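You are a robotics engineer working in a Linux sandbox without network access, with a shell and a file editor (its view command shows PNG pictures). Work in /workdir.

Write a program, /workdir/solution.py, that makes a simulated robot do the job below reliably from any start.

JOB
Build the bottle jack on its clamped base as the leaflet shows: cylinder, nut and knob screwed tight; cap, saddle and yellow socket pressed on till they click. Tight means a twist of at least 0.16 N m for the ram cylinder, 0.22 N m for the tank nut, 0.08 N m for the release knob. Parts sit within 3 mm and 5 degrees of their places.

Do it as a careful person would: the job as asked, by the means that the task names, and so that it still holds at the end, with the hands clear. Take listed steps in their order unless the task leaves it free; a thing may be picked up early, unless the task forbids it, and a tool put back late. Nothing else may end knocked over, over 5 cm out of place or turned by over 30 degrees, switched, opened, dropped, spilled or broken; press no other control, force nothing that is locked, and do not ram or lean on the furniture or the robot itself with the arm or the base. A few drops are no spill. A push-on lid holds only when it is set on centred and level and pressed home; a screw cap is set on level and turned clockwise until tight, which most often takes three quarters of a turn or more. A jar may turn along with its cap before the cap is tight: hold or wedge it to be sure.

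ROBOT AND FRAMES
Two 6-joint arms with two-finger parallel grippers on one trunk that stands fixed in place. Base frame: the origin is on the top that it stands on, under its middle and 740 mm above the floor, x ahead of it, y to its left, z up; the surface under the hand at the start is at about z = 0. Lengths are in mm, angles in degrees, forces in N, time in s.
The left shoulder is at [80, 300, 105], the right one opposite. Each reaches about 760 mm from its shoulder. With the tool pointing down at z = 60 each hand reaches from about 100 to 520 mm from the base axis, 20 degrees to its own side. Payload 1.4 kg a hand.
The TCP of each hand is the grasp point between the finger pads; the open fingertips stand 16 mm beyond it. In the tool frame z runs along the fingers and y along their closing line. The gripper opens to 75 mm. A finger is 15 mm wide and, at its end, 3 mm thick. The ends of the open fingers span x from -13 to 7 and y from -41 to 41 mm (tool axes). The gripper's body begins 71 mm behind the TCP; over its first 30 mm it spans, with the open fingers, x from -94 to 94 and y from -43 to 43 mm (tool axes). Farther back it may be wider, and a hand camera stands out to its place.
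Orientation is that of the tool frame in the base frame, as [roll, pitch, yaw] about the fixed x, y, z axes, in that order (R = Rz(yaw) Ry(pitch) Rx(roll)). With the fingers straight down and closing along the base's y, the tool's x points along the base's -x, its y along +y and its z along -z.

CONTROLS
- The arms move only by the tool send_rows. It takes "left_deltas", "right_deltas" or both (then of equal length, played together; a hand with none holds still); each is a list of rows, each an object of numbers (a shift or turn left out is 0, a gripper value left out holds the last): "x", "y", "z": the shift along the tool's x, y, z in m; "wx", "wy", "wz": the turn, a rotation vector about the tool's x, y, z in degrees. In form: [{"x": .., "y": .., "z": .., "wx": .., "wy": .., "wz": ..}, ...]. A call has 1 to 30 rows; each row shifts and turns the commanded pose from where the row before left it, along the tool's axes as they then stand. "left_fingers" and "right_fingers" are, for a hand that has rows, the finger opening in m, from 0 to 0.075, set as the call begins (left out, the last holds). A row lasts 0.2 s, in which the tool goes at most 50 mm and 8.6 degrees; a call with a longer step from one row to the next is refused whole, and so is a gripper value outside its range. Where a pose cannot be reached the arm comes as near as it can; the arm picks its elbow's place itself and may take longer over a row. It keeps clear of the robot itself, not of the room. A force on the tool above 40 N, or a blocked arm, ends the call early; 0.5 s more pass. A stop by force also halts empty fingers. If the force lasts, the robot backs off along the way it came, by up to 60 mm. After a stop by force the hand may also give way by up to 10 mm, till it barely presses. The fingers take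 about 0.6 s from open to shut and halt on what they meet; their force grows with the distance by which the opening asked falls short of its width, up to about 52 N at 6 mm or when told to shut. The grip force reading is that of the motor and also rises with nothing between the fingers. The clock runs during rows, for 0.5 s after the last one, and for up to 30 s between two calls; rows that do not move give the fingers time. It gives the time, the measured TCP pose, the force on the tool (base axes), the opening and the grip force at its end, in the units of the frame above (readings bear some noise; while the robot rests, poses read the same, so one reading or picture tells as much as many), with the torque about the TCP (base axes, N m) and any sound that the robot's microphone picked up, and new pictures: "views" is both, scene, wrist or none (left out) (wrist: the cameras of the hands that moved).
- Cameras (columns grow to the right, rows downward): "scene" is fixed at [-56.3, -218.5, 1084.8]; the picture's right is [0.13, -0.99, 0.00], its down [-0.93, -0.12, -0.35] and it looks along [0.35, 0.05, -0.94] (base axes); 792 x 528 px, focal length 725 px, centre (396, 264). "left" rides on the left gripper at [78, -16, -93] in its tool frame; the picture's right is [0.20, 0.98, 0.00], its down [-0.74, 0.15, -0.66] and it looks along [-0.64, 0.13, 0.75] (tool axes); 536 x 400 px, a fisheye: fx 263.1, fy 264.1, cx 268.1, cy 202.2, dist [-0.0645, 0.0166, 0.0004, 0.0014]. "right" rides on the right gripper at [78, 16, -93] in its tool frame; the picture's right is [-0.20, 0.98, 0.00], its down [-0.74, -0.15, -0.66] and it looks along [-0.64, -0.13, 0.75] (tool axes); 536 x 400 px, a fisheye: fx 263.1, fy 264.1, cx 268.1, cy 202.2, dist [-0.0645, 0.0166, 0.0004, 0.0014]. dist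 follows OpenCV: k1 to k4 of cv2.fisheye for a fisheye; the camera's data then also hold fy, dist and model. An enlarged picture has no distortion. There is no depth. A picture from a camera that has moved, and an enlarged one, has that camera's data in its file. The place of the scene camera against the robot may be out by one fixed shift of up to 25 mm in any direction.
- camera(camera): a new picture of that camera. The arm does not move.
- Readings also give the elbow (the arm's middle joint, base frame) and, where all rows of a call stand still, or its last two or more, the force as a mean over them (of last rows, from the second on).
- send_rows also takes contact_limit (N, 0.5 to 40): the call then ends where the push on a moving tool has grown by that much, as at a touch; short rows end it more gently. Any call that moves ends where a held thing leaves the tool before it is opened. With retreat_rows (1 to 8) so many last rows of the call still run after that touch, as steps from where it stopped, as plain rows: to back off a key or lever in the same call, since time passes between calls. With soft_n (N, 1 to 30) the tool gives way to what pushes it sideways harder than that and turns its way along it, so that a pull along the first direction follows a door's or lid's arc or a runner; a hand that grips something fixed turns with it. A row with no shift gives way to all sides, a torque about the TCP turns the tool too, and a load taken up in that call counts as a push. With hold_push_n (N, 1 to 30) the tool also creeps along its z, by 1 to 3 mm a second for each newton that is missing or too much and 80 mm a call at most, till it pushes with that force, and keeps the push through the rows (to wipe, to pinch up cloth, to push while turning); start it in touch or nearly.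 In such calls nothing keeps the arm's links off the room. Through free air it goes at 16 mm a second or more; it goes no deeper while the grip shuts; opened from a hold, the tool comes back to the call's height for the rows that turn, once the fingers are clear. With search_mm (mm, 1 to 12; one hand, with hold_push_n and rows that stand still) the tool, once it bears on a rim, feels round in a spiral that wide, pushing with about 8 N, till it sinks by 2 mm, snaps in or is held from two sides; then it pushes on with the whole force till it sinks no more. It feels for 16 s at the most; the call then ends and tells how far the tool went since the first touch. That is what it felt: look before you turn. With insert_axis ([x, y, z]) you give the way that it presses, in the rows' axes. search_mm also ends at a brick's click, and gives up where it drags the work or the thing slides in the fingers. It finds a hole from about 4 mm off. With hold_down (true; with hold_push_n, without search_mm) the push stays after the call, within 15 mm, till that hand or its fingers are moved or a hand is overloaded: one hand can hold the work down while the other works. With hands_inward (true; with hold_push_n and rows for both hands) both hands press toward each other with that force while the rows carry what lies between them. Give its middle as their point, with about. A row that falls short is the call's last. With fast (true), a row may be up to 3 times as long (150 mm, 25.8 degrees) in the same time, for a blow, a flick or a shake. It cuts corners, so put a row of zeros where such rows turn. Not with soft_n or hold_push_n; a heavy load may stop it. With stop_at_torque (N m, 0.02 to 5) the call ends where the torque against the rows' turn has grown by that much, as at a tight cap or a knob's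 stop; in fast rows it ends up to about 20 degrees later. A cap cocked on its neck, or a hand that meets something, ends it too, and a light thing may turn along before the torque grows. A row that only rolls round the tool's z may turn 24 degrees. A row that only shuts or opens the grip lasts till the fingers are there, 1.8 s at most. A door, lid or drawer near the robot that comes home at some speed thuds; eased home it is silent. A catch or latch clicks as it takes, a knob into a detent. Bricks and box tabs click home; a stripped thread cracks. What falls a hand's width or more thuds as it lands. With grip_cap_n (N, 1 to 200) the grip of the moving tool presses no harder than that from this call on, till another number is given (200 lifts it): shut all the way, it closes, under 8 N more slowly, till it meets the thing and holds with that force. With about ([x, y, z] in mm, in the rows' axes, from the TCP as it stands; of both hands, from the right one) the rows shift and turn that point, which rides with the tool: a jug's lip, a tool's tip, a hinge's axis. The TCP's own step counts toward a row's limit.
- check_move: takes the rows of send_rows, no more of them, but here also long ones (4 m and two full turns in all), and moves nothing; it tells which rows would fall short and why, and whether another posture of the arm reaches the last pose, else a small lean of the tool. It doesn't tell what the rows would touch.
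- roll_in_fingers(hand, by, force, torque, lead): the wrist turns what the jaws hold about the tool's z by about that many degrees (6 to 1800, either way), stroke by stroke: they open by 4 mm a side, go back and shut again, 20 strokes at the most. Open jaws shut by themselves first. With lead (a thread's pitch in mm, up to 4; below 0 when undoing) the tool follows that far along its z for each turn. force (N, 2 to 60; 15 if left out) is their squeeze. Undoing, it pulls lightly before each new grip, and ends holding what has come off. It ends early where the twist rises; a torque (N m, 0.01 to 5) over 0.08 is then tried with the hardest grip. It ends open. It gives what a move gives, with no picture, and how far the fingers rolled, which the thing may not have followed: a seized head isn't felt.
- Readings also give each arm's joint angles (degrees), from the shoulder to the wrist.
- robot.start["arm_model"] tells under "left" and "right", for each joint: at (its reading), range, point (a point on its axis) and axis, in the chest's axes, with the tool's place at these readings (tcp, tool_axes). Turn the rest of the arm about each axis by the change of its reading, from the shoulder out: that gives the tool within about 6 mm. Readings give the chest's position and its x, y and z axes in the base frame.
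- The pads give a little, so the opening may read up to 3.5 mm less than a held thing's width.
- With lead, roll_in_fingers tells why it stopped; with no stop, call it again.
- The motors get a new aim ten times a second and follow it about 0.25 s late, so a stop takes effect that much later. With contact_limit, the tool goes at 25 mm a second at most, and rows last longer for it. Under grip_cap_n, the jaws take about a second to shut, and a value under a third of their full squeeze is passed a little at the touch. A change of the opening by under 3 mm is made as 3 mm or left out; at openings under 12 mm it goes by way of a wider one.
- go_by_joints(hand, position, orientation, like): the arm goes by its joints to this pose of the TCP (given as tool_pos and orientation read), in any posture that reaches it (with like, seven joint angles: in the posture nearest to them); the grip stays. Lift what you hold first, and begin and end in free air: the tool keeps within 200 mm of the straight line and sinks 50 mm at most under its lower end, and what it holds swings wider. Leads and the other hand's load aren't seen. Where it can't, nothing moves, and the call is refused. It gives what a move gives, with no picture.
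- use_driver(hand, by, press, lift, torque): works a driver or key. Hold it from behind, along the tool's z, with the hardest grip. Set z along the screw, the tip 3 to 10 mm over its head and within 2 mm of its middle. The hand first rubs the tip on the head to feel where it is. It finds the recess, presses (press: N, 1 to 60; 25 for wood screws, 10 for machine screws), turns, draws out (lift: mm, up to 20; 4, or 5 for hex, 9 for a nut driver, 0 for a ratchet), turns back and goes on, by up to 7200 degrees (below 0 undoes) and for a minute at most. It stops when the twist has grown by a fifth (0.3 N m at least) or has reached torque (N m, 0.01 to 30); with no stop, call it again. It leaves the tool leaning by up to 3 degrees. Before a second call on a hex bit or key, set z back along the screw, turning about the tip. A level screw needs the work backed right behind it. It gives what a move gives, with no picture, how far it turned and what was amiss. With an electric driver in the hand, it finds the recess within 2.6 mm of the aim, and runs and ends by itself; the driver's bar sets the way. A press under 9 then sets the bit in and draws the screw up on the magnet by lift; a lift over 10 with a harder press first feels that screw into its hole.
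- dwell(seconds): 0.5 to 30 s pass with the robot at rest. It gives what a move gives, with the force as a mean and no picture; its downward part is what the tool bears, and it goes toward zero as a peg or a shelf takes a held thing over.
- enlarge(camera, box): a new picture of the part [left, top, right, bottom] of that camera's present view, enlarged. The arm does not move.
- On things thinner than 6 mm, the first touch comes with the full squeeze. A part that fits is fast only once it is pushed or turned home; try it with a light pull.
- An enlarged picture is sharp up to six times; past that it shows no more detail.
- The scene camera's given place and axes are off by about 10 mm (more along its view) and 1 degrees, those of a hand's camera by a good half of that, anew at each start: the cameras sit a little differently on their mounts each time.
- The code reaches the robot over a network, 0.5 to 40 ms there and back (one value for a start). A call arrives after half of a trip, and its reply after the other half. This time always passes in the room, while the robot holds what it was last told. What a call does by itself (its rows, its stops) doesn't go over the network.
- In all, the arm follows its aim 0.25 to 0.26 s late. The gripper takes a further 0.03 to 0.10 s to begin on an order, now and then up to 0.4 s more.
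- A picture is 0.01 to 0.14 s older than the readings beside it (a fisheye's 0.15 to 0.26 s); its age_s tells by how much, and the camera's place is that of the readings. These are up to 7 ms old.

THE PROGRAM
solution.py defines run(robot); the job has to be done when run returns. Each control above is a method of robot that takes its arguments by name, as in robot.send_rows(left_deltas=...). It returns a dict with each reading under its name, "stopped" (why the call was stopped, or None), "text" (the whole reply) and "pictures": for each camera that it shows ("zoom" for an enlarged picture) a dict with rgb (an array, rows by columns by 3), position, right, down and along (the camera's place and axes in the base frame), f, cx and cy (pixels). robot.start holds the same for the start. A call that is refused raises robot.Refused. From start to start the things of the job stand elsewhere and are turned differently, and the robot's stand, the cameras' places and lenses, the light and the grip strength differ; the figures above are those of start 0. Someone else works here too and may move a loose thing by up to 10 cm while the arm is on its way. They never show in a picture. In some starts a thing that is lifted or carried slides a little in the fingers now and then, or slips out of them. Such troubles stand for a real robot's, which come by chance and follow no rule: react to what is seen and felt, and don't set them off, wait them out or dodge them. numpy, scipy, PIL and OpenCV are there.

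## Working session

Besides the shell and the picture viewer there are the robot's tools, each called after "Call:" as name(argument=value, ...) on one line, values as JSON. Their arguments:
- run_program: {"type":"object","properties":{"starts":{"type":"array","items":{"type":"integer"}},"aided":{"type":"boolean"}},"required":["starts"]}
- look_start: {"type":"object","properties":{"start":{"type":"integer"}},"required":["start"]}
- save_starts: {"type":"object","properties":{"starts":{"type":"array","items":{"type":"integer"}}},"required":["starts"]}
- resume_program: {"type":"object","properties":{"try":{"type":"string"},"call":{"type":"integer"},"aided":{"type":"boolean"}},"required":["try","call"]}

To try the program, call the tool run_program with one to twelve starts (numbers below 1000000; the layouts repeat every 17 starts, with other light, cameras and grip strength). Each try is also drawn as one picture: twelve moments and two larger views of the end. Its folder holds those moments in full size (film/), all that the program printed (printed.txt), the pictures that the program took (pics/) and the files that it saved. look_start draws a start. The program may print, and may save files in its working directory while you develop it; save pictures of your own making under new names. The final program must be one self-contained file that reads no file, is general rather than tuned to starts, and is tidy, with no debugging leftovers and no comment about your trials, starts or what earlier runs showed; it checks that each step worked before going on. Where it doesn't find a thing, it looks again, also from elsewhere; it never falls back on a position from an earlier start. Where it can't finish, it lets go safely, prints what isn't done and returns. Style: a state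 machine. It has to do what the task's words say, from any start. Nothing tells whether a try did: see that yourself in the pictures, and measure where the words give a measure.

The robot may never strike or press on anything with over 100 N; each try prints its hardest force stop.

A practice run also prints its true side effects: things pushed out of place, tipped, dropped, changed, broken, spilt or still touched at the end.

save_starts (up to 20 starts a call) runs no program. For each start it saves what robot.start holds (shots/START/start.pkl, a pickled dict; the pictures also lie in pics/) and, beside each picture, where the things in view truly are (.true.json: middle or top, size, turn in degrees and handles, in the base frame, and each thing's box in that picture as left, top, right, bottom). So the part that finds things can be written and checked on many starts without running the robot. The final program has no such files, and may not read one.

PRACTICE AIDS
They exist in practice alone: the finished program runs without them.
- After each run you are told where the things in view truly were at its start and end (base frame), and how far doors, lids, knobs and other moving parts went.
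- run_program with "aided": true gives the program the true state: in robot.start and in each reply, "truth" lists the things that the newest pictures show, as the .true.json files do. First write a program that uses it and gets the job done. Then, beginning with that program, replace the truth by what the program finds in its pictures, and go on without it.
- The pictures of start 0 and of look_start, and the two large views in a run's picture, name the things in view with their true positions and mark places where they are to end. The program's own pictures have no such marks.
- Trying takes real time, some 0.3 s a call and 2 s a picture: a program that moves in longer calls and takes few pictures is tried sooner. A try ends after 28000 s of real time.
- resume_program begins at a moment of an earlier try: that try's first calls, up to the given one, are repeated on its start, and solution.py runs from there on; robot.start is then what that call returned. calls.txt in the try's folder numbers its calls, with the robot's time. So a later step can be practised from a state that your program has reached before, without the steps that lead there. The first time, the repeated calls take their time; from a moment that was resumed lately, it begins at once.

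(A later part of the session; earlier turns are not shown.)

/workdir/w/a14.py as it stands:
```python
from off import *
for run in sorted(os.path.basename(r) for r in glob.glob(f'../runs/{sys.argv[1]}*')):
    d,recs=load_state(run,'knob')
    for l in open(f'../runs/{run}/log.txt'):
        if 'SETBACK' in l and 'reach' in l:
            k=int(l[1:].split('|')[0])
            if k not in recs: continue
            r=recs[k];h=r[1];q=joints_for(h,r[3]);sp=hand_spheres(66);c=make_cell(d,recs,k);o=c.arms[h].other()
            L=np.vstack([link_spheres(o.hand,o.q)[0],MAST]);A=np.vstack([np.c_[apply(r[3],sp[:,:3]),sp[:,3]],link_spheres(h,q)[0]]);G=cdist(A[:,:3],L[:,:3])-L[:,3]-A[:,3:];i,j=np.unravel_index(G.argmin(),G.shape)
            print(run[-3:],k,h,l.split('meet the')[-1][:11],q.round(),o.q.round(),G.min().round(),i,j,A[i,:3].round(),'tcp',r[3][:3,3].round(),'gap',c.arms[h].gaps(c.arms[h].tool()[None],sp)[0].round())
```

Call:
run_program(starts=[141,142,143,144,145,147,148,149,150,151,152,153])

```text
start 141: the program ran to its end; ended at 1469 s after 889 calls; force stops 0; side effects: none; picture: runs/032_start141/film.png
truly, at the start (base frame, mm): tank seal middle [364.0, -352.0, 14.0], turned -59.0 degrees; jack ram middle [353.0, 250.0, 77.0], turned -119.0 degrees; oil tank middle [297.0, 393.0, 50.0], turned -1.0 degrees; pump plunger middle [303.0, 278.0, 36.0], turned -119.0 degrees; overload valve cap middle [443.0, -42.0, 8.0], turned -165.0 degrees; release knob middle [520.0, -167.0, 17.0], turned -141.0 degrees; ram cylinder middle [332.0, -125.0, 56.0], turned 90.0 degrees; tank nut middle [248.0, 67.0, 12.0], turned 152.0 degrees; jack saddle middle [266.0, -14.0, 8.0], turned 71.0 degrees; handle socket middle [157.0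, -188.0, 16.0], turned 109.0 degrees; tube rack middle [359.0, 246.0, 13.0], turned -119.0 degrees; seal rest middle [364.0, -352.0, 6.0], turned -59.0 degrees; valve stand middle [430.0, -200.0, 11.0], turned -90.0 degrees; leaflet middle [661.0, -202.0, 133.0], turned -92.0 degrees
truly, at the end (base frame, mm): tank seal middle [375.0, 36.0, 20.0], turned 105.0 degrees; jack ram middle [374.0, 36.0, 89.0], turned -152.0 degrees; oil tank middle [375.0, 36.0, 72.0], turned -46.0 degrees; pump plunger middle [372.0, -56.0, 54.0], turned -165.0 degrees; overload valve cap middle [408.0, -14.0, 32.0], turned -75.0 degrees; release knob middle [334.0, -14.0, 39.0], turned -155.0 degrees; tank nut middle [374.0, 36.0, 133.0], turned -171.0 degrees; jack saddle middle [374.0, 36.0, 160.0], turned 119.0 degrees; handle socket middle [378.0, -56.0, 90.0], turned -90.0 degrees; seal rest middle [364.0, -352.0, 6.0], turned -59.0 degrees; tube rack middle [359.0, 246.0, 13.0], turned -119.0 degrees
take: stopped in row 4 (left hand): the held thing left the tool; the commanded pose is now the measured one
The jack is built.

start 142: the program ran to its end; ended at 1540 s after 938 calls; force stops 0; side effects: none; picture: runs/032_start142/film.png
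truly, at the start (base frame, mm): tank seal middle [278.0, -222.0, 14.0], turned -68.0 degrees; jack ram middle [283.0, 209.0, 77.0], turned -90.0 degrees; oil tank middle [481.0, 207.0, 50.0], turned 62.0 degrees; pump plunger middle [225.0, 209.0, 36.0], turned -90.0 degrees; overload valve cap middle [326.0, -237.0, 11.0], turned 71.0 degrees; release knob middle [272.0, -57.0, 17.0], turned 75.0 degrees; ram cylinder middle [310.0, 372.0, 56.0], turned 106.0 degrees; tank nut middle [535.0, 337.0, 12.0], turned 135.0 degrees; jack saddle middle [512.0, 99.0, 8.0], turned 45.0 degrees; handle socket middle [174.0, 4.0, 16.0], turned -172.0 degrees; tube rack middle [290.0, 209.0, 13.0], turned -90.0 degrees; seal rest middle [278.0, -222.0, 6.0], turned -68.0 degrees; valve stand middle [430.0, -150.0, 11.0], turned -90.0 degrees; leaflet middle [599.0, -186.0, 133.0], turned -95.0 degrees
truly, at the end (base frame, mm): jack ram middle [374.0, 86.0, 89.0], turned -105.0 degrees; oil tank middle [375.0, 86.0, 72.0], turned 47.0 degrees; pump plunger middle [372.0, -6.0, 54.0], turned -121.0 degrees; overload valve cap middle [408.0, 36.0, 32.0], turned 155.0 degrees; release knob middle [334.0, 36.0, 39.0], turned 75.0 degrees; ram cylinder middle [374.0, 86.0, 74.0], turned 76.0 degrees; tank nut middle [374.0, 86.0, 133.0], turned 132.0 degrees; jack saddle middle [374.0, 86.0, 160.0], turned 60.0 degrees; handle socket middle [378.0, -6.0, 90.0], turned -90.0 degrees; tube rack middle [290.0, 209.0, 13.0], turned -90.0 degrees
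The jack is built.

start 143: the program ran to its end; ended at 1554 s after 919 calls; force stops 0; side effects: none; picture: runs/032_start143/film.png
truly, at the start (base frame, mm): tank seal middle [248.0, -266.0, 14.0], turned -71.0 degrees; jack ram middle [398.0, 215.0, 77.0], turned -106.0 degrees; oil tank middle [264.0, 346.0, 50.0], turned -97.0 degrees; pump plunger middle [342.0, 231.0, 36.0], turned -106.0 degrees; overload valve cap middle [138.0, -107.0, 8.0], turned 178.0 degrees; release knob middle [140.0, -55.0, 17.0], turned 75.0 degrees; ram cylinder middle [445.0, 31.0, 56.0], turned -154.0 degrees; tank nut middle [210.0, 183.0, 12.0], turned -89.0 degrees; jack saddle middle [305.0, -145.0, 8.0], turned -178.0 degrees; tube rack middle [405.0, 213.0, 13.0], turned -106.0 degrees; leaflet middle [534.0, -219.0, 133.0], turned -91.0 degrees; valve stand middle [380.0, -150.0, 11.0], turned -90.0 degrees; seal rest middle [248.0, -266.0, 6.0], turned -71.0 degrees
truly, at the end (base frame, mm): tank seal middle [324.0, 86.0, 20.0], turned 121.0 degrees; jack ram middle [324.0, 86.0, 89.0], turned -135.0 degrees; oil tank middle [324.0, 85.0, 72.0], turned -98.0 degrees; pump plunger middle [322.0, -6.0, 54.0], turned -135.0 degrees; overload valve cap middle [358.0, 36.0, 32.0], turned -138.0 degrees; release knob middle [284.0, 36.0, 39.0], turned 105.0 degrees; ram cylinder middle [324.0, 86.0, 74.0], turned -138.0 degrees; tank nut middle [324.0, 86.0, 133.0], turned 11.0 degrees; jack saddle middle [324.0, 86.0, 160.0], turned -163.0 degrees; handle socket middle [330.0, -6.0, 90.0], turned -90.0 degrees; seal rest middle [248.0, -266.0, 6.0], turned -71.0 degrees
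carry: the plunger does not go onto its seat
The jack is built.

start 144: the program ran to its end; ended at 1507 s after 882 calls; force stops 0; side effects: none; picture: runs/032_start144/film.png
truly, at the start (base frame, mm): tank seal middle [243.0, -230.0, 14.0], turned -126.0 degrees; jack ram middle [406.0, 132.0, 77.0], turned -94.0 degrees; oil tank middle [333.0, 353.0, 50.0], turned -5.0 degrees; pump plunger middle [348.0, 135.0, 36.0], turned -94.0 degrees; overload valve cap middle [421.0, -114.0, 8.0], turned -178.0 degrees; release knob middle [245.0, 41.0, 9.0], turned -109.0 degrees; ram cylinder middle [440.0, 304.0, 56.0], turned 49.0 degrees; tank nut middle [153.0, 125.0, 12.0], turned 98.0 degrees; jack saddle middle [166.0, -38.0, 8.0], turned -58.0 degrees; handle socket middle [145.0, -100.0, 16.0], turned 67.0 degrees; valve stand middle [380.0, -200.0, 11.0], turned -90.0 degrees; leaflet middle [575.0, -297.0, 133.0], turned -94.0 degrees; tube rack middle [413.0, 131.0, 13.0], turned -94.0 degrees; seal rest middle [243.0, -230.0, 6.0], turned -126.0 degrees
truly, at the end (base frame, mm): tank seal middle [325.0, 36.0, 20.0], turned -150.0 degrees; jack ram middle [324.0, 36.0, 89.0], turned -107.0 degrees; oil tank middle [325.0, 36.0, 72.0], turned -65.0 degrees; pump plunger middle [322.0, -56.0, 54.0], turned -105.0 degrees; overload valve cap middle [358.0, -14.0, 32.0], turned -161.0 degrees; release knob middle [284.0, -14.0, 39.0], turned 119.0 degrees; ram cylinder middle [324.0, 36.0, 74.0], turned 19.0 degrees; tank nut middle [324.0, 36.0, 133.0], turned -168.0 degrees; jack saddle middle [324.0, 36.0, 160.0], turned -73.0 degrees; handle socket middle [329.0, -56.0, 90.0], turned -90.0 degrees; seal rest middle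 [243.0, -230.0, 6.0], turned -126.0 degrees
plan: no hand can get at the plunger
The jack is built.

start 145: the program ran to its end; ended at 1681 s after 996 calls; force stops 0; side effects: none; picture: runs/032_start145/film.png
truly, at the start (base frame, mm): tank seal middle [161.0, -93.0, 14.0], turned -105.0 degrees; jack ram middle [372.0, 432.0, 77.0], turned -105.0 degrees; oil tank middle [368.0, 593.0, 50.0], turned 179.0 degrees; pump plunger middle [316.0, 447.0, 36.0], turned -105.0 degrees; overload valve cap middle [324.0, -54.0, 8.0], turned 33.0 degrees; release knob middle [164.0, 88.0, 17.0], turned 28.0 degrees; ram cylinder middle [535.0, 213.0, 56.0], turned -154.0 degrees; tank nut middle [526.0, 304.0, 12.0], turned 122.0 degrees; jack saddle middle [337.0, 44.0, 8.0], turned 3.0 degrees; handle socket middle [325.0, -228.0, 16.0], turned -116.0 degrees; leaflet middle [592.0, -185.0, 133.0], turned -94.0 degrees; tube rack middle [379.0, 430.0, 13.0], turned -105.0 degrees; valve stand middle [430.0, 0.0, 11.0], turned -90.0 degrees; seal rest middle [161.0, -93.0, 6.0], turned -105.0 degrees
truly, at the end (base frame, mm): tank seal middle [374.0, 236.0, 20.0], turned -30.0 degrees; jack ram middle [374.0, 236.0, 89.0], turned -135.0 degrees; oil tank middle [375.0, 236.0, 72.0], turned 119.0 degrees; pump plunger middle [372.0, 144.0, 54.0], turned -165.0 degrees; overload valve cap middle [408.0, 186.0, 32.0], turned 167.0 degrees; release knob middle [334.0, 186.0, 39.0], turned 83.0 degrees; ram cylinder middle [374.0, 236.0, 74.0], turned -125.0 degrees; tank nut middle [374.0, 236.0, 133.0], turned 160.0 degrees; jack saddle middle [374.0, 236.0, 160.0], turned 33.0 degrees; handle socket middle [380.0, 144.0, 90.0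], turned -90.0 degrees; tube rack middle [379.0, 430.0, 13.0], turned -105.0 degrees
carry: stopped in row 7 (left hand): the held thing left the tool; the commanded pose is now the measured one
The jack is built.

start 147: the program ran to its end; ended at 1629 s after 987 calls; force stops 0; side effects: none; picture: runs/032_start147/film.png
truly, at the start (base frame, mm): tank seal middle [305.0, -400.0, 14.0], turned -97.0 degrees; jack ram middle [397.0, 150.0, 77.0], turned -96.0 degrees; oil tank middle [164.0, 151.0, 50.0], turned -14.0 degrees; pump plunger middle [339.0, 156.0, 36.0], turned -96.0 degrees; overload valve cap middle [272.0, -52.0, 8.0], turned 97.0 degrees; release knob middle [338.0, -286.0, 17.0], turned 34.0 degrees; ram cylinder middle [210.0, -63.0, 56.0], turned -19.0 degrees; tank nut middle [212.0, 64.0, 12.0], turned -157.0 degrees; jack saddle middle [331.0, -218.0, 8.0], turned 114.0 degrees; handle socket middle [485.0, 13.0, 16.0], turned -52.0 degrees; valve stand middle [430.0, -250.0, 11.0], turned -90.0 degrees; tube rack middle [404.0, 149.0, 13.0], turned -96.0 degrees; seal rest middle [305.0, -400.0, 6.0], turned -97.0 degrees; leaflet middle [608.0, -281.0, 133.0], turned -97.0 degrees
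truly, at the end (base frame, mm): tank seal middle [374.0, -14.0, 20.0], turned 90.0 degrees; jack ram middle [374.0, -14.0, 89.0], turned -119.0 degrees; oil tank middle [375.0, -14.0, 72.0], turned -45.0 degrees; pump plunger middle [372.0, -106.0, 54.0], turned -120.0 degrees; release knob middle [334.0, -64.0, 39.0], turned 80.0 degrees; tank nut middle [374.0, -14.0, 133.0], turned -126.0 degrees; jack saddle middle [374.0, -14.0, 160.0], turned 129.0 degrees; handle socket middle [378.0, -106.0, 90.0], turned -90.0 degrees; seal rest middle [304.0, -400.0, 6.0], turned -97.0 degrees
The jack is built.

start 148: the program ran to its end; ended at 2083 s after 1216 calls; force stops 0; side effects: none; picture: runs/032_start148/film.png
truly, at the start (base frame, mm): tank seal middle [277.0, -324.0, 14.0], turned -86.0 degrees; jack ram middle [282.0, 139.0, 77.0], turned -73.0 degrees; oil tank middle [184.0, -58.0, 50.0], turned -169.0 degrees; pump plunger middle [226.0, 122.0, 36.0], turned -73.0 degrees; overload valve cap middle [440.0, -374.0, 8.0], turned 158.0 degrees; release knob middle [406.0, -420.0, 17.0], turned -67.0 degrees; ram cylinder middle [403.0, 20.0, 56.0], turned -36.0 degrees; tank nut middle [509.0, 217.0, 12.0], turned 94.0 degrees; jack saddle middle [247.0, -237.0, 8.0], turned -118.0 degrees; handle socket middle [477.0, -69.0, 16.0], turned -112.0 degrees; valve stand middle [380.0, -300.0, 11.0], turned -90.0 degrees; seal rest middle [277.0, -324.0, 6.0], turned -86.0 degrees; tube rack middle [288.0, 142.0, 13.0], turned -73.0 degrees; leaflet middle [593.0, -401.0, 133.0], turned -86.0 degrees
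truly, at the end (base frame, mm): tank seal middle [324.0, -64.0, 20.0], turned -15.0 degrees; jack ram middle [324.0, -64.0, 89.0], turned -90.0 degrees; oil tank middle [324.0, -64.0, 72.0], turned -128.0 degrees; pump plunger middle [322.0, -156.0, 54.0], turned -120.0 degrees; overload valve cap middle [358.0, -114.0, 32.0], turned -94.0 degrees; release knob middle [284.0, -114.0, 39.0], turned -49.0 degrees; ram cylinder middle [324.0, -64.0, 74.0], turned -5.0 degrees; tank nut middle [324.0, -64.0, 133.0], turned 40.0 degrees; jack saddle middle [324.0, -64.0, 160.0], turned -147.0 degrees; handle socket middle [328.0, -156.0, 90.0], turned -90.0 degrees; seal rest middle [277.0, -324.0, 6.0], turned -86.0 degrees; valve stand middle [380.0, -300.0, 11.0], turned -90.0 degrees; tube rack middle [288.0, 141.0, 13.0], turned -73.0 degrees
carry: out of reach, approached as far as the arm can: row 18 (row 18: the arm would meet the robot's body; short by 9.0 mm and 2.0 degrees)
carry: out of reach, approached as far as the arm can: row 16 (row 16: the arm would meet the robot's body; short by 6.0 mm and 2.0 degrees)
put_aside: a pose is out of reach
carry: out of reach, approached as far as the arm can: row 1 (row 1: the arm would meet the robot's body; short by 11.0 mm and 2.0 degrees)
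take: out of reach, approached as far as the arm can: row 8 (row 8: the arm would meet the robot's body; short by 3.0 mm and 2.0 degrees)
take: out of reach, approached as far as the arm can: row 1 (row 1: the arm would meet the robot's body; short by 3.0 mm and 2.0 degrees)
fasten: the socket does not click
fasten: the socket does not click
The jack is built.

start 149: the program ran to its end; ended at 1513 s after 939 calls; force stops 0; side effects: none; picture: runs/032_start149/film.png
truly, at the start (base frame, mm): tank seal middle [227.0, -352.0, 14.0], turned -60.0 degrees; jack ram middle [304.0, 145.0, 77.0], turned -85.0 degrees; oil tank middle [91.0, 55.0, 50.0], turned 160.0 degrees; pump plunger middle [246.0, 140.0, 36.0], turned -85.0 degrees; overload valve cap middle [213.0, 1.0, 8.0], turned 83.0 degrees; ram cylinder middle [294.0, 333.0, 56.0], turned 96.0 degrees; tank nut middle [565.0, 202.0, 12.0], turned -168.0 degrees; jack saddle middle [428.0, 16.0, 8.0], turned 66.0 degrees; handle socket middle [248.0, -470.0, 16.0], turned 71.0 degrees; valve stand middle [380.0, -250.0, 11.0], turned -90.0 degrees; leaflet middle [592.0, -312.0, 133.0], turned -94.0 degrees; tube rack middle [311.0, 146.0, 13.0], turned -85.0 degrees; seal rest middle [227.0, -352.0, 6.0], turned -60.0 degrees
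truly, at the end (base frame, mm): tank seal middle [324.0, -14.0, 20.0], turned 30.0 degrees; jack ram middle [324.0, -14.0, 89.0], turned -105.0 degrees; oil tank middle [325.0, -14.0, 72.0], turned 102.0 degrees; pump plunger middle [322.0, -106.0, 54.0], turned -120.0 degrees; release knob middle [284.0, -64.0, 39.0], turned 55.0 degrees; ram cylinder middle [324.0, -14.0, 74.0], turned 66.0 degrees; tank nut middle [324.0, -14.0, 133.0], turned 176.0 degrees; jack saddle middle [324.0, -14.0, 160.0], turned 52.0 degrees; handle socket middle [330.0, -106.0, 90.0], turned -90.0 degrees; seal rest middle [227.0, -352.0, 6.0], turned -60.0 degrees
The jack is built.

start 150: the program ran to its end; ended at 1540 s after 927 calls; force stops 0; side effects: none; picture: runs/032_start150/film.png
truly, at the start (base frame, mm): tank seal middle [325.0, -295.0, 14.0], turned -103.0 degrees; jack ram middle [350.0, 281.0, 77.0], turned -111.0 degrees; oil tank middle [378.0, 454.0, 50.0], turned -98.0 degrees; pump plunger middle [296.0, 302.0, 36.0], turned -111.0 degrees; overload valve cap middle [130.0, -206.0, 8.0], turned 63.0 degrees; release knob middle [228.0, -187.0, 17.0], turned 80.0 degrees; ram cylinder middle [430.0, 51.0, 56.0], turned 111.0 degrees; tank nut middle [194.0, 117.0, 12.0], turned 155.0 degrees; jack saddle middle [401.0, -239.0, 8.0], turned 0.0 degrees; handle socket middle [433.0, -39.0, 16.0], turned 176.0 degrees; tube rack middle [357.0, 278.0, 13.0], turned -111.0 degrees; seal rest middle [325.0, -295.0, 6.0], turned -103.0 degrees; valve stand middle [380.0, -150.0, 11.0], turned -90.0 degrees; leaflet middle [614.0, -211.0, 133.0], turned -89.0 degrees
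truly, at the end (base frame, mm): tank seal middle [324.0, 86.0, 20.0], turned -30.0 degrees; jack ram middle [324.0, 86.0, 89.0], turned -150.0 degrees; oil tank middle [324.0, 85.0, 72.0], turned -159.0 degrees; pump plunger middle [322.0, -6.0, 54.0], turned -150.0 degrees; overload valve cap middle [358.0, 36.0, 32.0], turned 121.0 degrees; release knob middle [284.0, 36.0, 39.0], turned 63.0 degrees; ram cylinder middle [324.0, 86.0, 74.0], turned 125.0 degrees; tank nut middle [324.0, 86.0, 133.0], turned 160.0 degrees; jack saddle middle [324.0, 86.0, 160.0], turned 43.0 degrees; handle socket middle [329.0, -6.0, 90.0], turned -90.0 degrees; seal rest middle [325.0, -295.0, 6.0], turned -103.0 degrees; tube rack middle [356.0, 278.0, 13.0], turned -112.0 degrees
The jack is built.

start 151: the program ran to its end; ended at 1622 s after 965 calls; force stops 0; side effects: none; picture: runs/032_start151/film.png
truly, at the start (base frame, mm): tank seal middle [330.0, -296.0, 14.0], turned -102.0 degrees; jack ram middle [425.0, 219.0, 77.0], turned -76.0 degrees; oil tank middle [413.0, 422.0, 50.0], turned -31.0 degrees; pump plunger middle [368.0, 205.0, 36.0], turned -76.0 degrees; overload valve cap middle [361.0, -106.0, 8.0], turned -43.0 degrees; release knob middle [450.0, -106.0, 17.0], turned 6.0 degrees; ram cylinder middle [482.0, -50.0, 56.0], turned -94.0 degrees; tank nut middle [158.0, 332.0, 12.0], turned 29.0 degrees; jack saddle middle [170.0, -154.0, 8.0], turned -97.0 degrees; handle socket middle [245.0, 91.0, 16.0], turned 172.0 degrees; tube rack middle [432.0, 220.0, 13.0], turned -76.0 degrees; seal rest middle [330.0, -296.0, 6.0], turned -102.0 degrees; valve stand middle [430.0, -200.0, 11.0], turned -90.0 degrees;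 leaflet middle [616.0, -364.0, 133.0], turned -89.0 degrees
truly, at the end (base frame, mm): tank seal middle [374.0, 36.0, 20.0], turned -60.0 degrees; jack ram middle [374.0, 36.0, 89.0], turned -105.0 degrees; oil tank middle [374.0, 35.0, 72.0], turned -92.0 degrees; pump plunger middle [372.0, -56.0, 54.0], turned -105.0 degrees; overload valve cap middle [408.0, -14.0, 32.0], turned 77.0 degrees; release knob middle [334.0, -14.0, 39.0], turned 141.0 degrees; ram cylinder middle [374.0, 36.0, 74.0], turned -31.0 degrees; tank nut middle [374.0, 36.0, 133.0], turned 10.0 degrees; jack saddle middle [374.0, 36.0, 160.0], turned -67.0 degrees; handle socket middle [378.0, -56.0, 90.0], turned -90.0 degrees; seal rest middle [330.0, -296.0, 6.0], turned -102.0 degrees
carry: the cylinder does not go onto its seat
carry: stopped in row 6 (left hand): the held thing left the tool; the commanded pose is now the measured one
The jack is built.

start 152: the program ran to its end; ended at 1460 s after 899 calls; force stops 0; side effects: none; picture: runs/032_start152/film.png
truly, at the start (base frame, mm): tank seal middle [336.0, -587.0, 14.0], turned -104.0 degrees; jack ram middle [464.0, -117.0, 77.0], turned -68.0 degrees; oil tank middle [132.0, -1.0, 50.0], turned -28.0 degrees; pump plunger middle [411.0, -139.0, 36.0], turned -68.0 degrees; overload valve cap middle [227.0, -358.0, 8.0], turned 155.0 degrees; release knob middle [477.0, -268.0, 17.0], turned -67.0 degrees; ram cylinder middle [174.0, -209.0, 56.0], turned 60.0 degrees; tank nut middle [230.0, -288.0, 12.0], turned 93.0 degrees; jack saddle middle [258.0, -482.0, 8.0], turned -162.0 degrees; handle socket middle [557.0, -295.0, 16.0], turned 52.0 degrees; tube rack middle [471.0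, -114.0, 13.0], turned -68.0 degrees; valve stand middle [430.0, -500.0, 11.0], turned -90.0 degrees; seal rest middle [336.0, -587.0, 6.0], turned -104.0 degrees; leaflet middle [588.0, -573.0, 133.0], turned -93.0 degrees
truly, at the end (base frame, mm): tank seal middle [373.0, -265.0, 20.0], turned 0.0 degrees; oil tank middle [374.0, -263.0, 72.0], turned -105.0 degrees; pump plunger middle [372.0, -356.0, 54.0], turned -105.0 degrees; overload valve cap middle [408.0, -314.0, 32.0], turned -101.0 degrees; release knob middle [334.0, -314.0, 39.0], turned -55.0 degrees; tank nut middle [374.0, -264.0, 133.0], turned 56.0 degrees; jack saddle middle [374.0, -264.0, 160.0], turned -103.0 degrees; handle socket middle [378.0, -356.0, 90.0], turned -90.0 degrees; seal rest middle [336.0, -587.0, 6.0], turned -104.0 degrees; valve stand middle [430.0, -500.0, 11.0], turned -90.0 degrees
The jack is built.

start 153: the program ran to its end; ended at 741 s after 301 calls; force stops 0; side effects: ja valve on the floor; picture: runs/032_start153/film.png
truly, at the start (base frame, mm): tank seal middle [282.0, -246.0, 14.0], turned -81.0 degrees; jack ram middle [345.0, 170.0, 77.0], turned -59.0 degrees; oil tank middle [410.0, 345.0, 50.0], turned -23.0 degrees; pump plunger middle [295.0, 140.0, 36.0], turned -59.0 degrees; overload valve cap middle [285.0, -39.0, 8.0], turned 4.0 degrees; release knob middle [260.0, -119.0, 17.0], turned 131.0 degrees; ram cylinder middle [442.0, -23.0, 56.0], turned 68.0 degrees; tank nut middle [113.0, 35.0, 12.0], turned -74.0 degrees; jack saddle middle [210.0, -67.0, 8.0], turned 104.0 degrees; handle socket middle [484.0, 89.0, 16.0], turned -169.0 degrees; valve stand middle [430.0, -200.0, 11.0], turned -90.0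 degrees; tube rack middle [351.0, 174.0, 13.0], turned -59.0 degrees; seal rest middle [282.0, -246.0, 6.0], turned -81.0 degrees; leaflet middle [599.0, -386.0, 133.0], turned -84.0 degrees
truly, at the end (base frame, mm): tank seal middle [282.0, -246.0, 14.0], turned -81.0 degrees; jack ram middle [345.0, 170.0, 77.0], turned -59.0 degrees; oil tank middle [410.0, 345.0, 50.0], turned -23.0 degrees; pump plunger middle [295.0, 140.0, 36.0], turned -59.0 degrees; overload valve cap middle [285.0, -39.0, 8.0], turned 4.0 degrees; release knob middle [-323.0, -707.0, -731.0], turned 17.0 degrees; ram cylinder middle [442.0, -23.0, 56.0], turned 68.0 degrees; tank nut middle [113.0, 35.0, 12.0], turned -74.0 degrees; jack saddle middle [209.0, -66.0, 8.0], turned 104.0 degrees; handle socket middle [484.0, 89.0, 16.0], turned -169.0 degrees; seal rest middle [282.0, -246.0, 6.0], turned -81.0 degrees
take: stopped in row 6 (right hand): the held thing left the tool; the commanded pose is now the measured one
carry: stopped in row 8 (right hand): the held thing left the tool; the commanded pose is now the measured one
carry: stopped in row 29 (right hand): the held thing left the tool; the commanded pose is now the measured one
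seek: the knob is not to be seen
seek: the knob is not to be seen
seek: the knob is not to be seen
Not done: knob, cap, seal, cylinder, ram, tank, nut, saddle, plunger, socket
```

```bash
cd /workdir; w/lg 032_start153 70 200 | grep -v "examine\|wide\|found" | cut -c1-175 | head -130
```

```text
70 > r 16 140.7 [211.9 -107. 92.9] tilt [-34.9 -3.1] F [1. -0.6 1.] L [-0.9 -0.9 -1.3] Tz 0.03 w 75.0 0.0
71 locate knob right [(1.15, [256.0, -111.0, -0.0], 0), (0.72, [273.0, -83.0, 4.0], 68), (0.7, [265.0, -79.0, 4.0], 68), (0.63, [279.0, -90.0, 3.0], 68)]
72 > r 13 144.8 [138.6 -122.1 108.5] tilt [8.6 4.5] F [0.1 -0.6 -0.4] L [0. 0.2 1.] Tz 0.01 w 75.0 0.0
73 locate knob right [(1.17, [256.0, -111.0, 0.0], 0), (0.46, [282.0, -129.0, 3.0], 68), (0.45, [265.0, -79.0, 4.0], 68), (0.4, [273.0, -83.0, 4.0], 68)]
73 STATE plan knob
73 PLAN knob -1.11 [('right', 10, np.float64(37.0), [328.0, -5.0, 22.0], 0, np.int64(120))] False
73 STATE take knob
74 > r 3 cap=200 fingers=0.04 149.4 [138.3 -122.1 108.5] tilt [8.8 4.7] F [-0.6 -1.1 -0.7] L [0. -0.2 0.7] Tz 0.03 w 40.0 0.0
75 > r 17 153.4 [157.2 -118.8 61.7] tilt [-6.7 7.2] F [1. 1.5 0.3] L [-0.7 -1. 0.3] Tz -0.02 w 40.0 0.1
76 sight right knob 0.61 0.93 1.0 [1.1 1.71 -0.38 0.18 -0.19 0.02] 0.94
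77 > r 4 154.8 [155.7 -116.8 49.5] tilt [-7.1 7.7] F [-0.4 0.4 1.1] L [-0.3 0.2 -0.6] Tz -0.05 w 40.0 0.1
78 sight right knob 0.59 0.93 1.0 [0.18 0.4 -0.42 0.08 -0.1 0.02] 0.95
79 > r 6 156.6 [153.7 -114.3 40.] tilt [-7.2 7.7] F [-0. -0.4 1.] L [-0.8 -0.3 -1.8] Tz -0.02 w 40.0 0.1
80 > r 3 157.8 [154.4 -115. 36.4] tilt [-7.1 7.7] F [-0.2 -0.7 0.9] L [-0.5 0.2 -1.7] Tz -0.03 w 40.0 0.1
81 > r 3 cap=35 fingers=0.0 159.5 [154.6 -115.9 35.7] tilt [-7. 7.3] F [-0.7 -1. 0.2] L [0.5 0.3 -1.] Tz 0.0 w 22.7 30.0
82 sight right knob 0.62 0.67 0.79 [0.49 0.44 -0.16 -0.24 -0.34 -0.03] 0.9
83 > r 3 160.7 [151.8 -112.9 -1.] tilt [-0. -0.6] F [-1.4 -1. 0.1] L [0.2 0.4 0.6] Tz 0.0 w 22.7 30.3
84 > r 6 162.8 [150.4 -112.4 19.5] tilt [0.3 -0.7] F [-0.3 -0.9 -1.2] L [-0.6 -0.4 1.1] Tz 0.0 w 0.0 19.5 stopped in row 6 (right hand): the held thing left the tool; the comm
84 SETBACK take stopped in row 6 (right hand): the held thing left the tool; the commanded pose is now the measured one
84 STATE recover knob
85 > r 0 seconds=1 164.4 [150.4 -112.4 19.5] tilt [0.3 -0.7] F [0.3 0. 0.3] L [0. 0. 0.] Tz -0.03 w 0.0 19.2
85 STATE locate knob
86 STATE seek knob
88 > r 21 169.5 [195. -208.5 247.9] tilt [-20.5 27.] F [0.6 -1. -0.9] L [0.3 -0.2 0.2] Tz 0.02 w 0.0 19.1
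91 > r 14 173.6 [511.6 -198.8 327.8] tilt [31.6 23.2] F [1. 0.6 0.1] L [0.5 0.2 1.1] Tz -0.04 w 0.0 19.3
92 > l 25 179.1 [-30. -26.3 226.2] tilt [23.4 -0.4] F [-0.3 0.9 -0.2] L [0.4 -1.8 0.8] Tz -0.01 w 75.0 0.1
95 > l 25 185.3 [-425.5 -191.3 314.9] tilt [-28.8 22.] F [0.6 0. 1.3] L [-2.9 -0.3 1.5] Tz -0.01 w 75.0 0.0
96 > r 30 192.1 [142.5 -51.2 185.6] tilt [-50.3 -8.3] F [-0.5 0.7 2.1] L [-0.2 2. -2.4] Tz -0.02 w 0.0 19.5
97 > r 5 193.6 [141. -52.1 182.3] tilt [-50.7 -9.2] F [-0.5 -0.1 0.2] L [0.7 0.5 0.7] Tz 0.02 w 0.0 19.4
100 > r 30 200.9 [520.5 -189.3 334.5] tilt [31.5 23.2] F [1.6 -1.3 2.5] L [-8.2 9.5 -5.7] Tz -0.01 w 0.0 19.5
101 > r 5 202.4 [510.5 -196.4 330.8] tilt [31.8 23.4] F [0.3 0.4 1.3] L [-1.3 -0.5 -1.8] Tz -0.03 w 0.0 19.2
102 > l 25 208.0 [-30.4 -21.8 227.8] tilt [23.5 -0.2] F [-1.4 1.5 -1.7] L [-3.6 -1.7 -0.8] Tz 0.05 w 75.0 0.1
107 > l 10 212.0 [-70.2 6.4 246.5] tilt [7.7 23.7] F [1.7 -1.3 2.] L [-0.7 0.6 1.3] Tz -0.01 w 75.0 0.0
110 > l 28 218.7 [-425.9 -193.4 315.1] tilt [-29.1 21.7] F [1. -0.2 0.7] L [-0.8 -0.7 1.3] Tz 0.0 w 75.0 0.0
111 > r 22 223.6 [-15.2 -251.8 206.2] tilt [-43.2 2.] F [0.5 -0.2 1.5] L [0.5 0.9 -1.4] Tz 0.0 w 0.0 19.7
113 > r 12 227.0 [165.4 -135.1 100.7] tilt [-2.7 16.] F [-0.5 0.5 -0.3] L [2.6 -0.6 -0.4] Tz 0.0 w 0.0 19.9
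114 locate knob right [(0.77, [254.0, -109.0, 3.0], 68), (0.27, [250.0, -119.0, 4.0], 68)]
115 > r 16 231.4 [215.9 -84.8 82.1] tilt [-32.6 -13.1] F [-1.8 0.4 -0.1] L [1.3 -0.9 1.3] Tz 0.04 w 0.0 19.4
116 locate knob right [(0.92, [252.0, -109.0, 3.0], 68), (0.71, [263.0, -118.0, -10.0], 25), (0.65, [269.0, -122.0, -18.0], 4), (0.49, [248.0, -115.0, 3.0], 68)]
116 STATE locate knob
118 > r 4 237.1 [217.3 -85.1 82.1] tilt [-32.7 -13.1] F [1.7 0.1 -0.4] L [0.1 0. 1.3] Tz 0.03 w 0.0 19.6
119 locate knob right [(1.03, [252.0, -109.0, 3.0], 68), (0.72, [248.0, -115.0, 3.0], 68), (0.71, [263.0, -101.0, 3.0], 68), (0.69, [267.0, -124.0, 33.0], 180)]
120 > r 16 241.7 [191.9 -137.8 94.2] tilt [-17.9 19.4] F [0.1 -0.8 0.3] L [-0.3 -0.4 -0.4] Tz -0.01 w 0.0 19.0
121 locate knob right [(0.94, [254.0, -109.0, 3.0], 68), (0.57, [263.0, -117.0, -11.0], 26), (0.48, [272.0, -117.0, -12.0], 18), (0.46, [263.0, -101.0, 3.0], 68)]
121 STATE plan knob
121 PLAN knob -2.95 [('right', 40, np.float64(35.0), [328.0, -5.0, 22.0], 0, np.int64(120))] False
121 STATE take knob
122 > r 3 cap=200 fingers=0.04 247.9 [191.6 -138. 94.3] tilt [-17.6 19.6] F [0.9 -0.5 0.4] L [-0. -0.5 -0.4] Tz -0.01 w 40.0 0.0
123 > r 9 250.2 [185.6 -89.6 49.2] tilt [-25.3 -13.7] F [-2. 0.3 -0.4] L [0.9 -0.2 -0.6] Tz 0.0 w 40.0 0.0
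124 sight right knob 0.54 0.72 1.0 [-2.04 -0.43 -1.56 -0.06 -0.13 -0.18] 0.75
125 > r 5 251.8 [181.4 -92.1 34.4] tilt [-25.3 -13.3] F [-0.2 -0.4 1.1] L [-1.2 0.5 -1.4] Tz 0.01 w 40.0 0.0
126 sight right knob 0.6 0.69 1.0 [0.33 0.28 -1.07 -0.14 -0.21 -0.06] 0.71
127 > r 7 253.9 [175.8 -96.6 23.] tilt [-25.3 -13.2] F [1.3 -0.9 2.1] L [-0.9 1.7 -1.8] Tz 0.03 w 40.0 0.3
128 > r 3 255.0 [175. -96. 22.5] tilt [-25.4 -13.1] F [1.6 -2.6 3.7] L [-2.2 3.2 -4.1] Tz 0.06 w 40.0 0.1
129 > r 3 256.1 [174.6 -95.7 22.3] tilt [-25.4 -13.] F [3.5 -4. 5.6] L [-3.7 4.4 -6.2] Tz 0.08 w 40.2 0.4
130 > r 3 257.2 [174.4 -95.6 22.4] tilt [-25.4 -13.] F [4.6 -5.2 7.6] L [-5.4 5.4 -8.4] Tz 0.11 w 40.2 0.1
131 > r 4 258.6 [174.7 -96.8 23.1] tilt [-25.3 -13.2] F [0.5 -0.2 -0.5] L [0.9 0.6 -0.7] Tz 0.0 w 40.0 0.0
132 > r 3 cap=35 fingers=0.0 260.5 [174.4 -96.5 22.9] tilt [-25.4 -13.2] F [0.4 -0.1 -0.1] L [0.5 0.5 -0.5] Tz 0.01 w 22.7 30.8
133 sight right knob 0.59 0.52 0.82 [0.13 0.09 -0.34 0.07 0.08 0.32] 0.72
134 > r 3 261.7 [151.8 -117.6 0.8] tilt [35.8 39.1] F [-1.4 -0.3 -0.7] L [-0.3 0.3 0.7] Tz -0.01 w 22.7 31.0
135 > r 6 263.4 [152.3 -119. 18.3] tilt [35.7 39.2] F [-0. 0.3 -2.1] L [0.5 1. 3.9] Tz 0.01 w 22.7 30.5
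136 held knob 0.61 0.52 0.82 [-0.34 0.07 0.04 0.12 0.22 0.06] 0.73
136 STATE carry knob
137 > r 29 266.3 [136. -89.4 48.7] tilt [27.8 37.6] F [-0.6 0.4 0.2] L [35.7 100.7 9.1] Tz -0.02 w 0.0 12.3 stopped in row 8 (right hand): the held thing left the tool; the co
137 SETBACK carry stopped in row 8 (right hand): the held thing left the tool; the commanded pose is now the measured one
137 STATE recover knob
138 > r 0 seconds=1 267.8 [136. -89.4 48.7] tilt [27.8 37.6] F [0.3 0.1 -0.] L [0. 0. 0.] Tz 0.03 w 0.0 12.8
138 STATE locate knob
139 STATE seek knob
142 > r 13 271.9 [220.9 -134. 246.3] tilt [-31.2 13.2] F [1.1 0.5 0.3] L [0.4 0.8 1.7] Tz -0.02 w 0.0 13.1
145 > r 14 276.1 [510.5 -197.2 329.5] tilt [31.4 23.4] F [0.4 0.8 -2.1] L [-1. -0.9 -0.6] Tz -0.06 w 0.0 12.8
146 > l 18 280.3 [-40.7 -2.2 217.6] tilt [41.4 -11.] F [-0.1 0.3 0.2] L [0.6 -1.3 -0.2] Tz 0.01 w 75.0 0.0
149 > l 18 285.3 [-425.6 -193.4 313.7] tilt [-28.9 21.6] F [0.5 -0.3 -0.5] L [-0.8 -0.5 2.7] Tz 0.02 w 75.0 0.1
150 > r 17 289.3 [167.8 -112.5 83.6] tilt [-41.1 4.3] F [1. -1. 0.6] L [-0.3 1.8 -1.2] Tz 0.01 w 0.0 12.7
151 locate knob right [(0.92, [275.0, -65.0, 33.0], 180), (0.43, [269.0, -74.0, -0.0], 0), (0.41, [261.0, -45.0, 4.0], 68), (0.11, [242.0, -76.0, 3.0], 68)]
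152 > r 13 293.4 [93.4 -102.9 108.4] tilt [8.9 4.5] F [-1.8 -2.6 -1.3] L [1.1 0.4 0.6] Tz 0.03 w 0.0 12.9
153 locate knob right [(0.87, [273.0, -65.0, 33.0], 180), (0.84, [273.0, -66.0, -22.0], 0), (0.56, [284.0, -58.0, -22.0], 29), (0.34, [261.0, -45.0, 4.0], 68)]
154 > r 30 305.4 [156.6 -71.7 91.9] tilt [-28.9 -15.8] F [1.9 0.9 0.3] L [-0.4 0.2 1.3] Tz 0.01 w 0.0 13.3
155 locate knob right [(0.87, [274.0, -65.0, 33.0], 180), (0.84, [274.0, -65.0, -22.0], 1), (0.59, [282.0, -59.0, -19.0], 21), (0.57, [269.0, -52.0, -22.0], 29)]
156 > r 30 320.2 [508.3 -182.7 321.1] tilt [28.1 26.] F [0.5 -0.3 4.1] L [-15.5 -2.5 7.8] Tz -0.03 w 0.0 12.6
157 > r 4 321.5 [512. -197.7 329.4] tilt [31.6 23.5] F [0.6 0.9 -1.9] L [-0.6 0.6 -0.5] Tz 0.0 w 0.0 12.7
158 > l 30 328.1 [77.9 -74. 106.4] tilt [30.2 -16.8] F [0.8 -1.2 1.] L [-0.9 2.7 -11.9] Tz -0.02 w 75.0 0.1
159 > l 3 329.2 [75.5 -76.2 96.5] tilt [29.1 -17.8] F [0.1 0.4 0.8] L [1.1 0.2 -1.6] Tz 0.03 w 75.0 0.0
160 locate knob left [(0.86, [274.0, -66.0, -22.0], 0), (0.86, [275.0, -65.0, 33.0], 180), (0.53, [264.0, -53.0, -18.0], 42), (0.5, [286.0, -46.0, -9.0], 56)]
160 STATE locate knob
162 > l 30 347.4 [-426.5 -187.9 316.] tilt [-28.4 22.2] F [-1.3 2. 2.7] L [-6.6 -1. 0.5] Tz -0.07 w 75.0 0.1
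163 > l 3 348.5 [-426.4 -192.9 317.2] tilt [-29.1 21.8] F [-0. 0.4 1.5] L [-1.4 -1.1 -0.9] Tz -0.01 w 75.0 0.1
164 > r 18 352.6 [162.5 -116.2 71.5] tilt [-31.9 15.3] F [0.8 -0.5 1.1] L [-1.7 -0.2 -1.6] Tz -0.03 w 0.0 12.5
165 locate knob right [(0.77, [275.0, -64.0, 33.0], 180), (0.68, [275.0, -64.0, -21.0], 0), (0.51, [292.0, -52.0, 3.0], 68), (0.09, [244.0, -56.0, 3.0], 68)]
166 > r 30 360.4 [176.8 -46.4 141.3] tilt [-32.6 -13.] F [1.4 -0.1 0.7] L [0.3 -1.1 -0.5] Tz -0.03 w 0.0 12.3
167 locate knob right [(0.71, [272.0, -65.0, 33.0], 180), (0.58, [272.0, -64.0, -25.0], 5), (0.47, [285.0, -58.0, -13.0], 28), (0.37, [292.0, -52.0, 3.0], 68)]
167 STATE plan knob
167 PLAN knob -1000.0 [] False
167 PLAN knob -1000.0 [] False
167 PLAN knob -1000.0 [] False
167 PLAN knob -1000.0 [] False
167 PLAN knob -1000.0 [] True
167 PLAN knob -15.43 [('right', 135, np.float64(18.0), [124.0, -125.0, 17.0], 100, 0), ('right', 40, np.float64(37.0), [328.0, -5.0, 22.0], 0, np.int64(120))] True
167 PLAN knob -15.43 [('right', 135, np.float64(18.0), [124.0, -125.0, 17.0], 100, 0), ('right', 40, np.float64(37.0), [328.0, -5.0, 22.0], 0, np.int64(120))] True
167 STATE take knob
168 > r 3 cap=200 fingers=0.04 373.5 [176.6 -46.8 141.] tilt [-32.7 -13.3] F [-1.1 0.4 -0.2] L [0.7 -1.1 -0.] Tz 0.0 w 40.0 0.0
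169 > r 28 379.7 [131.4 -120.8 39.9] tilt [-27.8 29.2] F [1.7 0.9 0.8] L [-0.1 -1.2 -0.3] Tz -0.01 w 40.0 0.1
170 sight right knob 0.57 0.83 0.99 [0.9 0.92 1.15 0.08 -0.07 -0.] 0.87
171 > r 5 381.4 [122.9 -112.8 27.8] tilt [-28. 29.3] F [-0.8 -1.7 0.6] L [1.9 0.7 -0.6] Tz -0.01 w 40.0 0.0
172 sight right knob 0.46 0.84 0.96 [1.72 1.09 -0.37 -0.09 -0.01 0.] 0.89
173 > r 7 383.5 [113.6 -103.8 17.4] tilt [-27.9 29.3] F [-2. -1.8 1.4] L [2.4 0.3 -0.7] Tz -0.02 w 40.0 0.1
174 > r 3 384.6 [111.3 -101.6 17.3] tilt [-28.2 29.3] F [-3.4 -3.1 3.] L [2.6 -0.8 -2.4] Tz 0.0 w 40.0 0.1
175 > r 3 385.7 [111.6 -101.1 17.2] tilt [-28.4 29.2] F [-4.3 -2.1 4.6] L [2.8 -2.2 -4.1] Tz -0.09 w 39.8 0.0
176 > r 3 386.9 [111.2 -99. 17.1] tilt [-28.6 29.5] F [-3.2 -2. 7.4] L [0.9 -4. -5.5] Tz -0.01 w 40.0 0.0
177 > r 4 388.2 [111. -99. 17.5] tilt [-28.6 29.5] F [0.6 0.6 -0.2] L [0.4 -0.6 -0.4] Tz 0.01 w 40.0 0.0
178 > r 3 cap=35 fingers=0.0 390.1 [110.8 -99.2 17.5] tilt [-28.7 29.4] F [-0.2 -0.1 0.1] L [0.2 -0.4 -0.4] Tz 0.0 w 22.7 31.1
179 sight right knob 0.49 0.71 0.82 [1.56 2.08 -0.43 0.24 -0.13 0.07] 0.87
180 > r 3 391.4 [104.9 -92.4 33.5] tilt [-0.2 0.1] F [0.9 0.3 -0.2] L [1.2 0.9 1.6] Tz 0.05 w 22.7 30.8
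181 > r 6 393.2 [106. -93.2 51.5] tilt [-0. -0.] F [0. -0.1 -2.2] L [2.1 1.5 4.5] Tz 0.03 w 22.7 31.3
182 held knob 0.54 0.67 0.85 [0.5 0.11 -0.25 -1.68 1.58 -0.03] 0.87
182 STATE carry knob
183 > r 30 401.9 [146.1 -205. 88.6] tilt [-7.7 56.7] F [-0.6 0.3 -0.2] L [-40.6 -11.3 -57.3] Tz 0.0 w 0.2 0.0 stopped in row 29 (right hand): the held thing left the tool; the
183 SETBACK carry stopped in row 29 (right hand): the held thing left the tool; the commanded pose is now the measured one
183 STATE recover knob
184 > r 0 seconds=1 403.4 [146. -205. 88.6] tilt [-7.7 56.7] F [-0.4 0.1 -0.2] L [-0.1 0. 0.] Tz -0.03 w 0.2 0.1 heard: thud, thud
184 STATE locate knob
185 STATE seek knob
187 > r 30 410.7 [492.9 -161.7 300.5] tilt [26.2 27.1] F [0. 1.6 -4.5] L [-35.3 -15.7 28.2] Tz -0.05 w 0.2 0.1
188 > r 6 412.4 [511.5 -196.6 329.3] tilt [31.7 23.3] F [0.5 0.5 -0.4] L [-1. 0.6 -0.4] Tz 0.0 w 0.2 0.1
189 > l 22 417.4 [112.6 -179.2 256.] tilt [26.2 -15.8] F [2.8 -2. 2.4] L [-0.4 -3.3 0.9] Tz 0.0 w 75.0 0.0
191 > l 29 424.2 [-158.2 -244.6 223.] tilt [25.9 9.1] F [-1.6 -0.7 1.2] L [-0.7 0.3 -0.6] Tz 0.02 w 75.0 0.0
193 > l 28 430.9 [-425. -193.7 315.1] tilt [-28.9 21.7] F [0.4 -0.6 -1.9] L [-0.5 0.2 1.3] Tz -0.02 w 75.0 0.0
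194 > r 25 436.4 [264.8 -134.8 226.6] tilt [-15.6 22.4] F [0.2 -0.6 -0.3] L [-1.3 1. -1.7] Tz -0.04 w 0.2 0.1
196 > r 25 442.6 [509.8 -197.1 328.6] tilt [31.8 23.5] F [1.1 0.1 1.5] L [-0.4 -1. 0.4] Tz 0.0 w 0.2 0.0
197 > l 23 447.7 [-109. 45.8 179.4] tilt [47.4 -8.4] F [-0.3 0.2 -0.3] L [-1.6 -1.5 -0.6] Tz 0.02 w 75.0 0.1
```

```bash
cd /workdir; w/sum 032_start148 'SETBACK|STATE (plan|take|carry|fasten|put|review|check).*(socket)|PLAN socket|SNAPSHOT|allowed' 200
```

```text
== 032_start148 [1216|1937|187] END ['kn
53 SNAPSHOT knob 53
91 SETBACK carry out of reach, approached as far as the arm can: row 18 (row 18: the arm would meet the robot's body; short by 9.0 mm and 2.0 degrees)
96 SETBACK carry out of reach, approached as far as the arm can: row 16 (row 16: the arm would meet the robot's body; short by 6.0 mm and 2.0 degrees)
97 SETBACK put_aside a pose is out of reach
104 SETBACK carry out of reach, approached as far as the arm can: row 1 (row 1: the arm would meet the robot's body; short by 11.0 mm and 2.0 degrees)
133 allowed? [93.67 4.45 38. -25.43 -3.53 59.12] right hand would fall short: row 19 (row 19: the arm would meet the robot's body; short by 13.0 mm and 4.0 degrees; no clear posture reaches the last p
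134 allowed? [93.67 4.45 38. -25.43 -3.53 59.12] right hand would fall short: row 19 (row 19: the arm would meet the robot's body; short by 13.0 mm and 4.0 degrees; no clear posture reaches the last p
137 SETBACK take out of reach, approached as far as the arm can: row 8 (row 8: the arm would meet the robot's body; short by 3.0 mm and 2.0 degrees)
150 allowed? [94.04 -27.03 59.57 -46.04 -5.91 48.23] every row is in reach
151 allowed? [112.05 -16.44 58.24 -45.95 -28.54 21.13] right hand would fall short: row 20 (row 20: the arm would meet the robot's body; short by 5.0 mm and 1.0 degrees; no clear posture reaches the l
153 allowed? [93.68 4.09 38.38 -25.54 -3.86 60.12] right hand would fall short: row 19 (row 19: the arm would meet the robot's body; short by 13.0 mm and 4.0 degrees; no clear posture reaches the last
154 allowed? [93.68 4.09 38.38 -25.54 -3.86 60.12] right hand would fall short: row 19 (row 19: the arm would meet the robot's body; short by 13.0 mm and 4.0 degrees; no clear posture reaches the last
162 SETBACK take out of reach, approached as far as the arm can: row 1 (row 1: the arm would meet the robot's body; short by 3.0 mm and 2.0 degrees)
181 allowed? [112.11 -16.15 58.05 -45.81 -28.56 20.65] right hand would fall short: row 20 (row 20: the arm would meet the robot's body; short by 14.0 mm and 2.0 degrees; no clear posture reaches the 
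183 allowed? [93.7 4.17 38.3 -25.5 -3.75 59.78] right hand would fall short: row 20 (row 20: the arm would meet the robot's body; short by 3.0 mm and 1.0 degrees; no clear posture reaches the last pos
184 allowed? [98.03 -5.03 45.71 -33.63 -9.48 48.09] right hand would fall short: row 20 (row 20: the arm would meet the robot's body; short by 19.0 mm and 4.0 degrees; no clear posture reaches the las
185 allowed? [97.8 -4.57 46.67 -35.08 -9.52 48.32] right hand would fall short: row 20 (row 20: the arm would meet the robot's body; short by 20.0 mm and 4.0 degrees; no clear posture reaches the last
398 SNAPSHOT cap 398
445 SNAPSHOT seal 445
485 SNAPSHOT cylinder 485
605 SNAPSHOT ram 605
671 SNAPSHOT tank 671
723 SNAPSHOT nut 723
899 SNAPSHOT saddle 899
952 SNAPSHOT plunger 952
1013 SNAPSHOT socket 1013
1019 STATE plan socket
1019 PLAN socket -2.07 [('right', 10, (22.0), [322.0, -154.0, 74.0], 0, 0)] False
1019 STATE take socket
1037 STATE carry socket
1070 STATE fasten socket
1084 SETBACK fasten the socket does not click
1092 STATE carry socket
1116 STATE fasten socket
1130 SETBACK fasten the socket does not click
1138 STATE put_aside socket
1151 STATE review socket
1161 STATE plan socket
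1161 PLAN socket -2.38 [('right', 10, (22.0), [322.0, -153.0, 74.0], 0, 0)] False
1161 STATE take socket
1175 STATE carry socket
1204 STATE fasten socket
1213 STATE check socket
1215 SNAPSHOT None 1215
```

```bash
cd /workdir; for s in 143 144 151 141 145; do w/sum 032_start$s 'SETBACK' 120; done; cd w; python3 a14.py 032_start148
```

```text
== 032_start143 [919|1558|125] END ['kno
832 SETBACK carry the plunger does not go onto its seat
== 032_start144 [882|1498|130] END ['kno
761 SETBACK plan no hand can get at the plunger
== 032_start151 [965|1578|120] END ['kno
393 SETBACK carry the cylinder does not go onto its seat
655 SETBACK carry stopped in row 6 (left hand): the held thing left the tool; the commanded pose is now the measured one
== 032_start141 [889|1444|106] END ['kno
475 SETBACK take stopped in row 4 (left hand): the held thing left the tool; the commanded pose is now the measured one
== 032_start145 [996|1589|146] END ['kno
98 SETBACK carry stopped in row 7 (left hand): the held thing left the tool; the commanded pose is now the measured one
148 91 right  robot's bo [-27. -11.  52. -79.  28.  29.] [ 55. -25. -10.  -8.  -0.   0.] 212.0 66 15 [  60. -300.   35.] tcp [ 359. -389.   43.] gap [120.]
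148 96 right  robot's bo [-28. -11.  52. -79.  28.  30.] [ 55. -25. -10.  -8.  -0.   0.] 212.0 66 15 [  60. -300.   35.] tcp [ 358. -391.   44.] gap [119.]
148 97 right [97|290|52] [-28. -11.  52. -79.  28.  30.] [ 55. -25. -10.  -8.  -0.   0.] 212.0 66 15 [  60. -300.   35.] tcp [ 358. -391.   44.] gap [119.]
148 104 right  robot's bo [-28. -11.  52. -79.  28.  29.] [ 55. -25. -10.  -8.  -0.   0.] 212.0 66 15 [  60. -300.   35.] tcp [ 358. -389.   43.] gap [119.]
148 137 right  robot's bo [ 61. -23.  39. -18.  24.  97.] [ 55. -25.  -9.  -8.  -1.  -1.] 101.0 41 18 [ 92. -72. 179.] tcp [ 125. -128.   92.] gap [70.]
148 162 right  robot's bo [ 93.   6.  35. -25.  -4.  59.] [ 54. -25. -10.  -8.   0.   0.] -3.0 41 15 [ 45. -26.  57.] tcp [  99. -115.   30.] gap [-5.]
```

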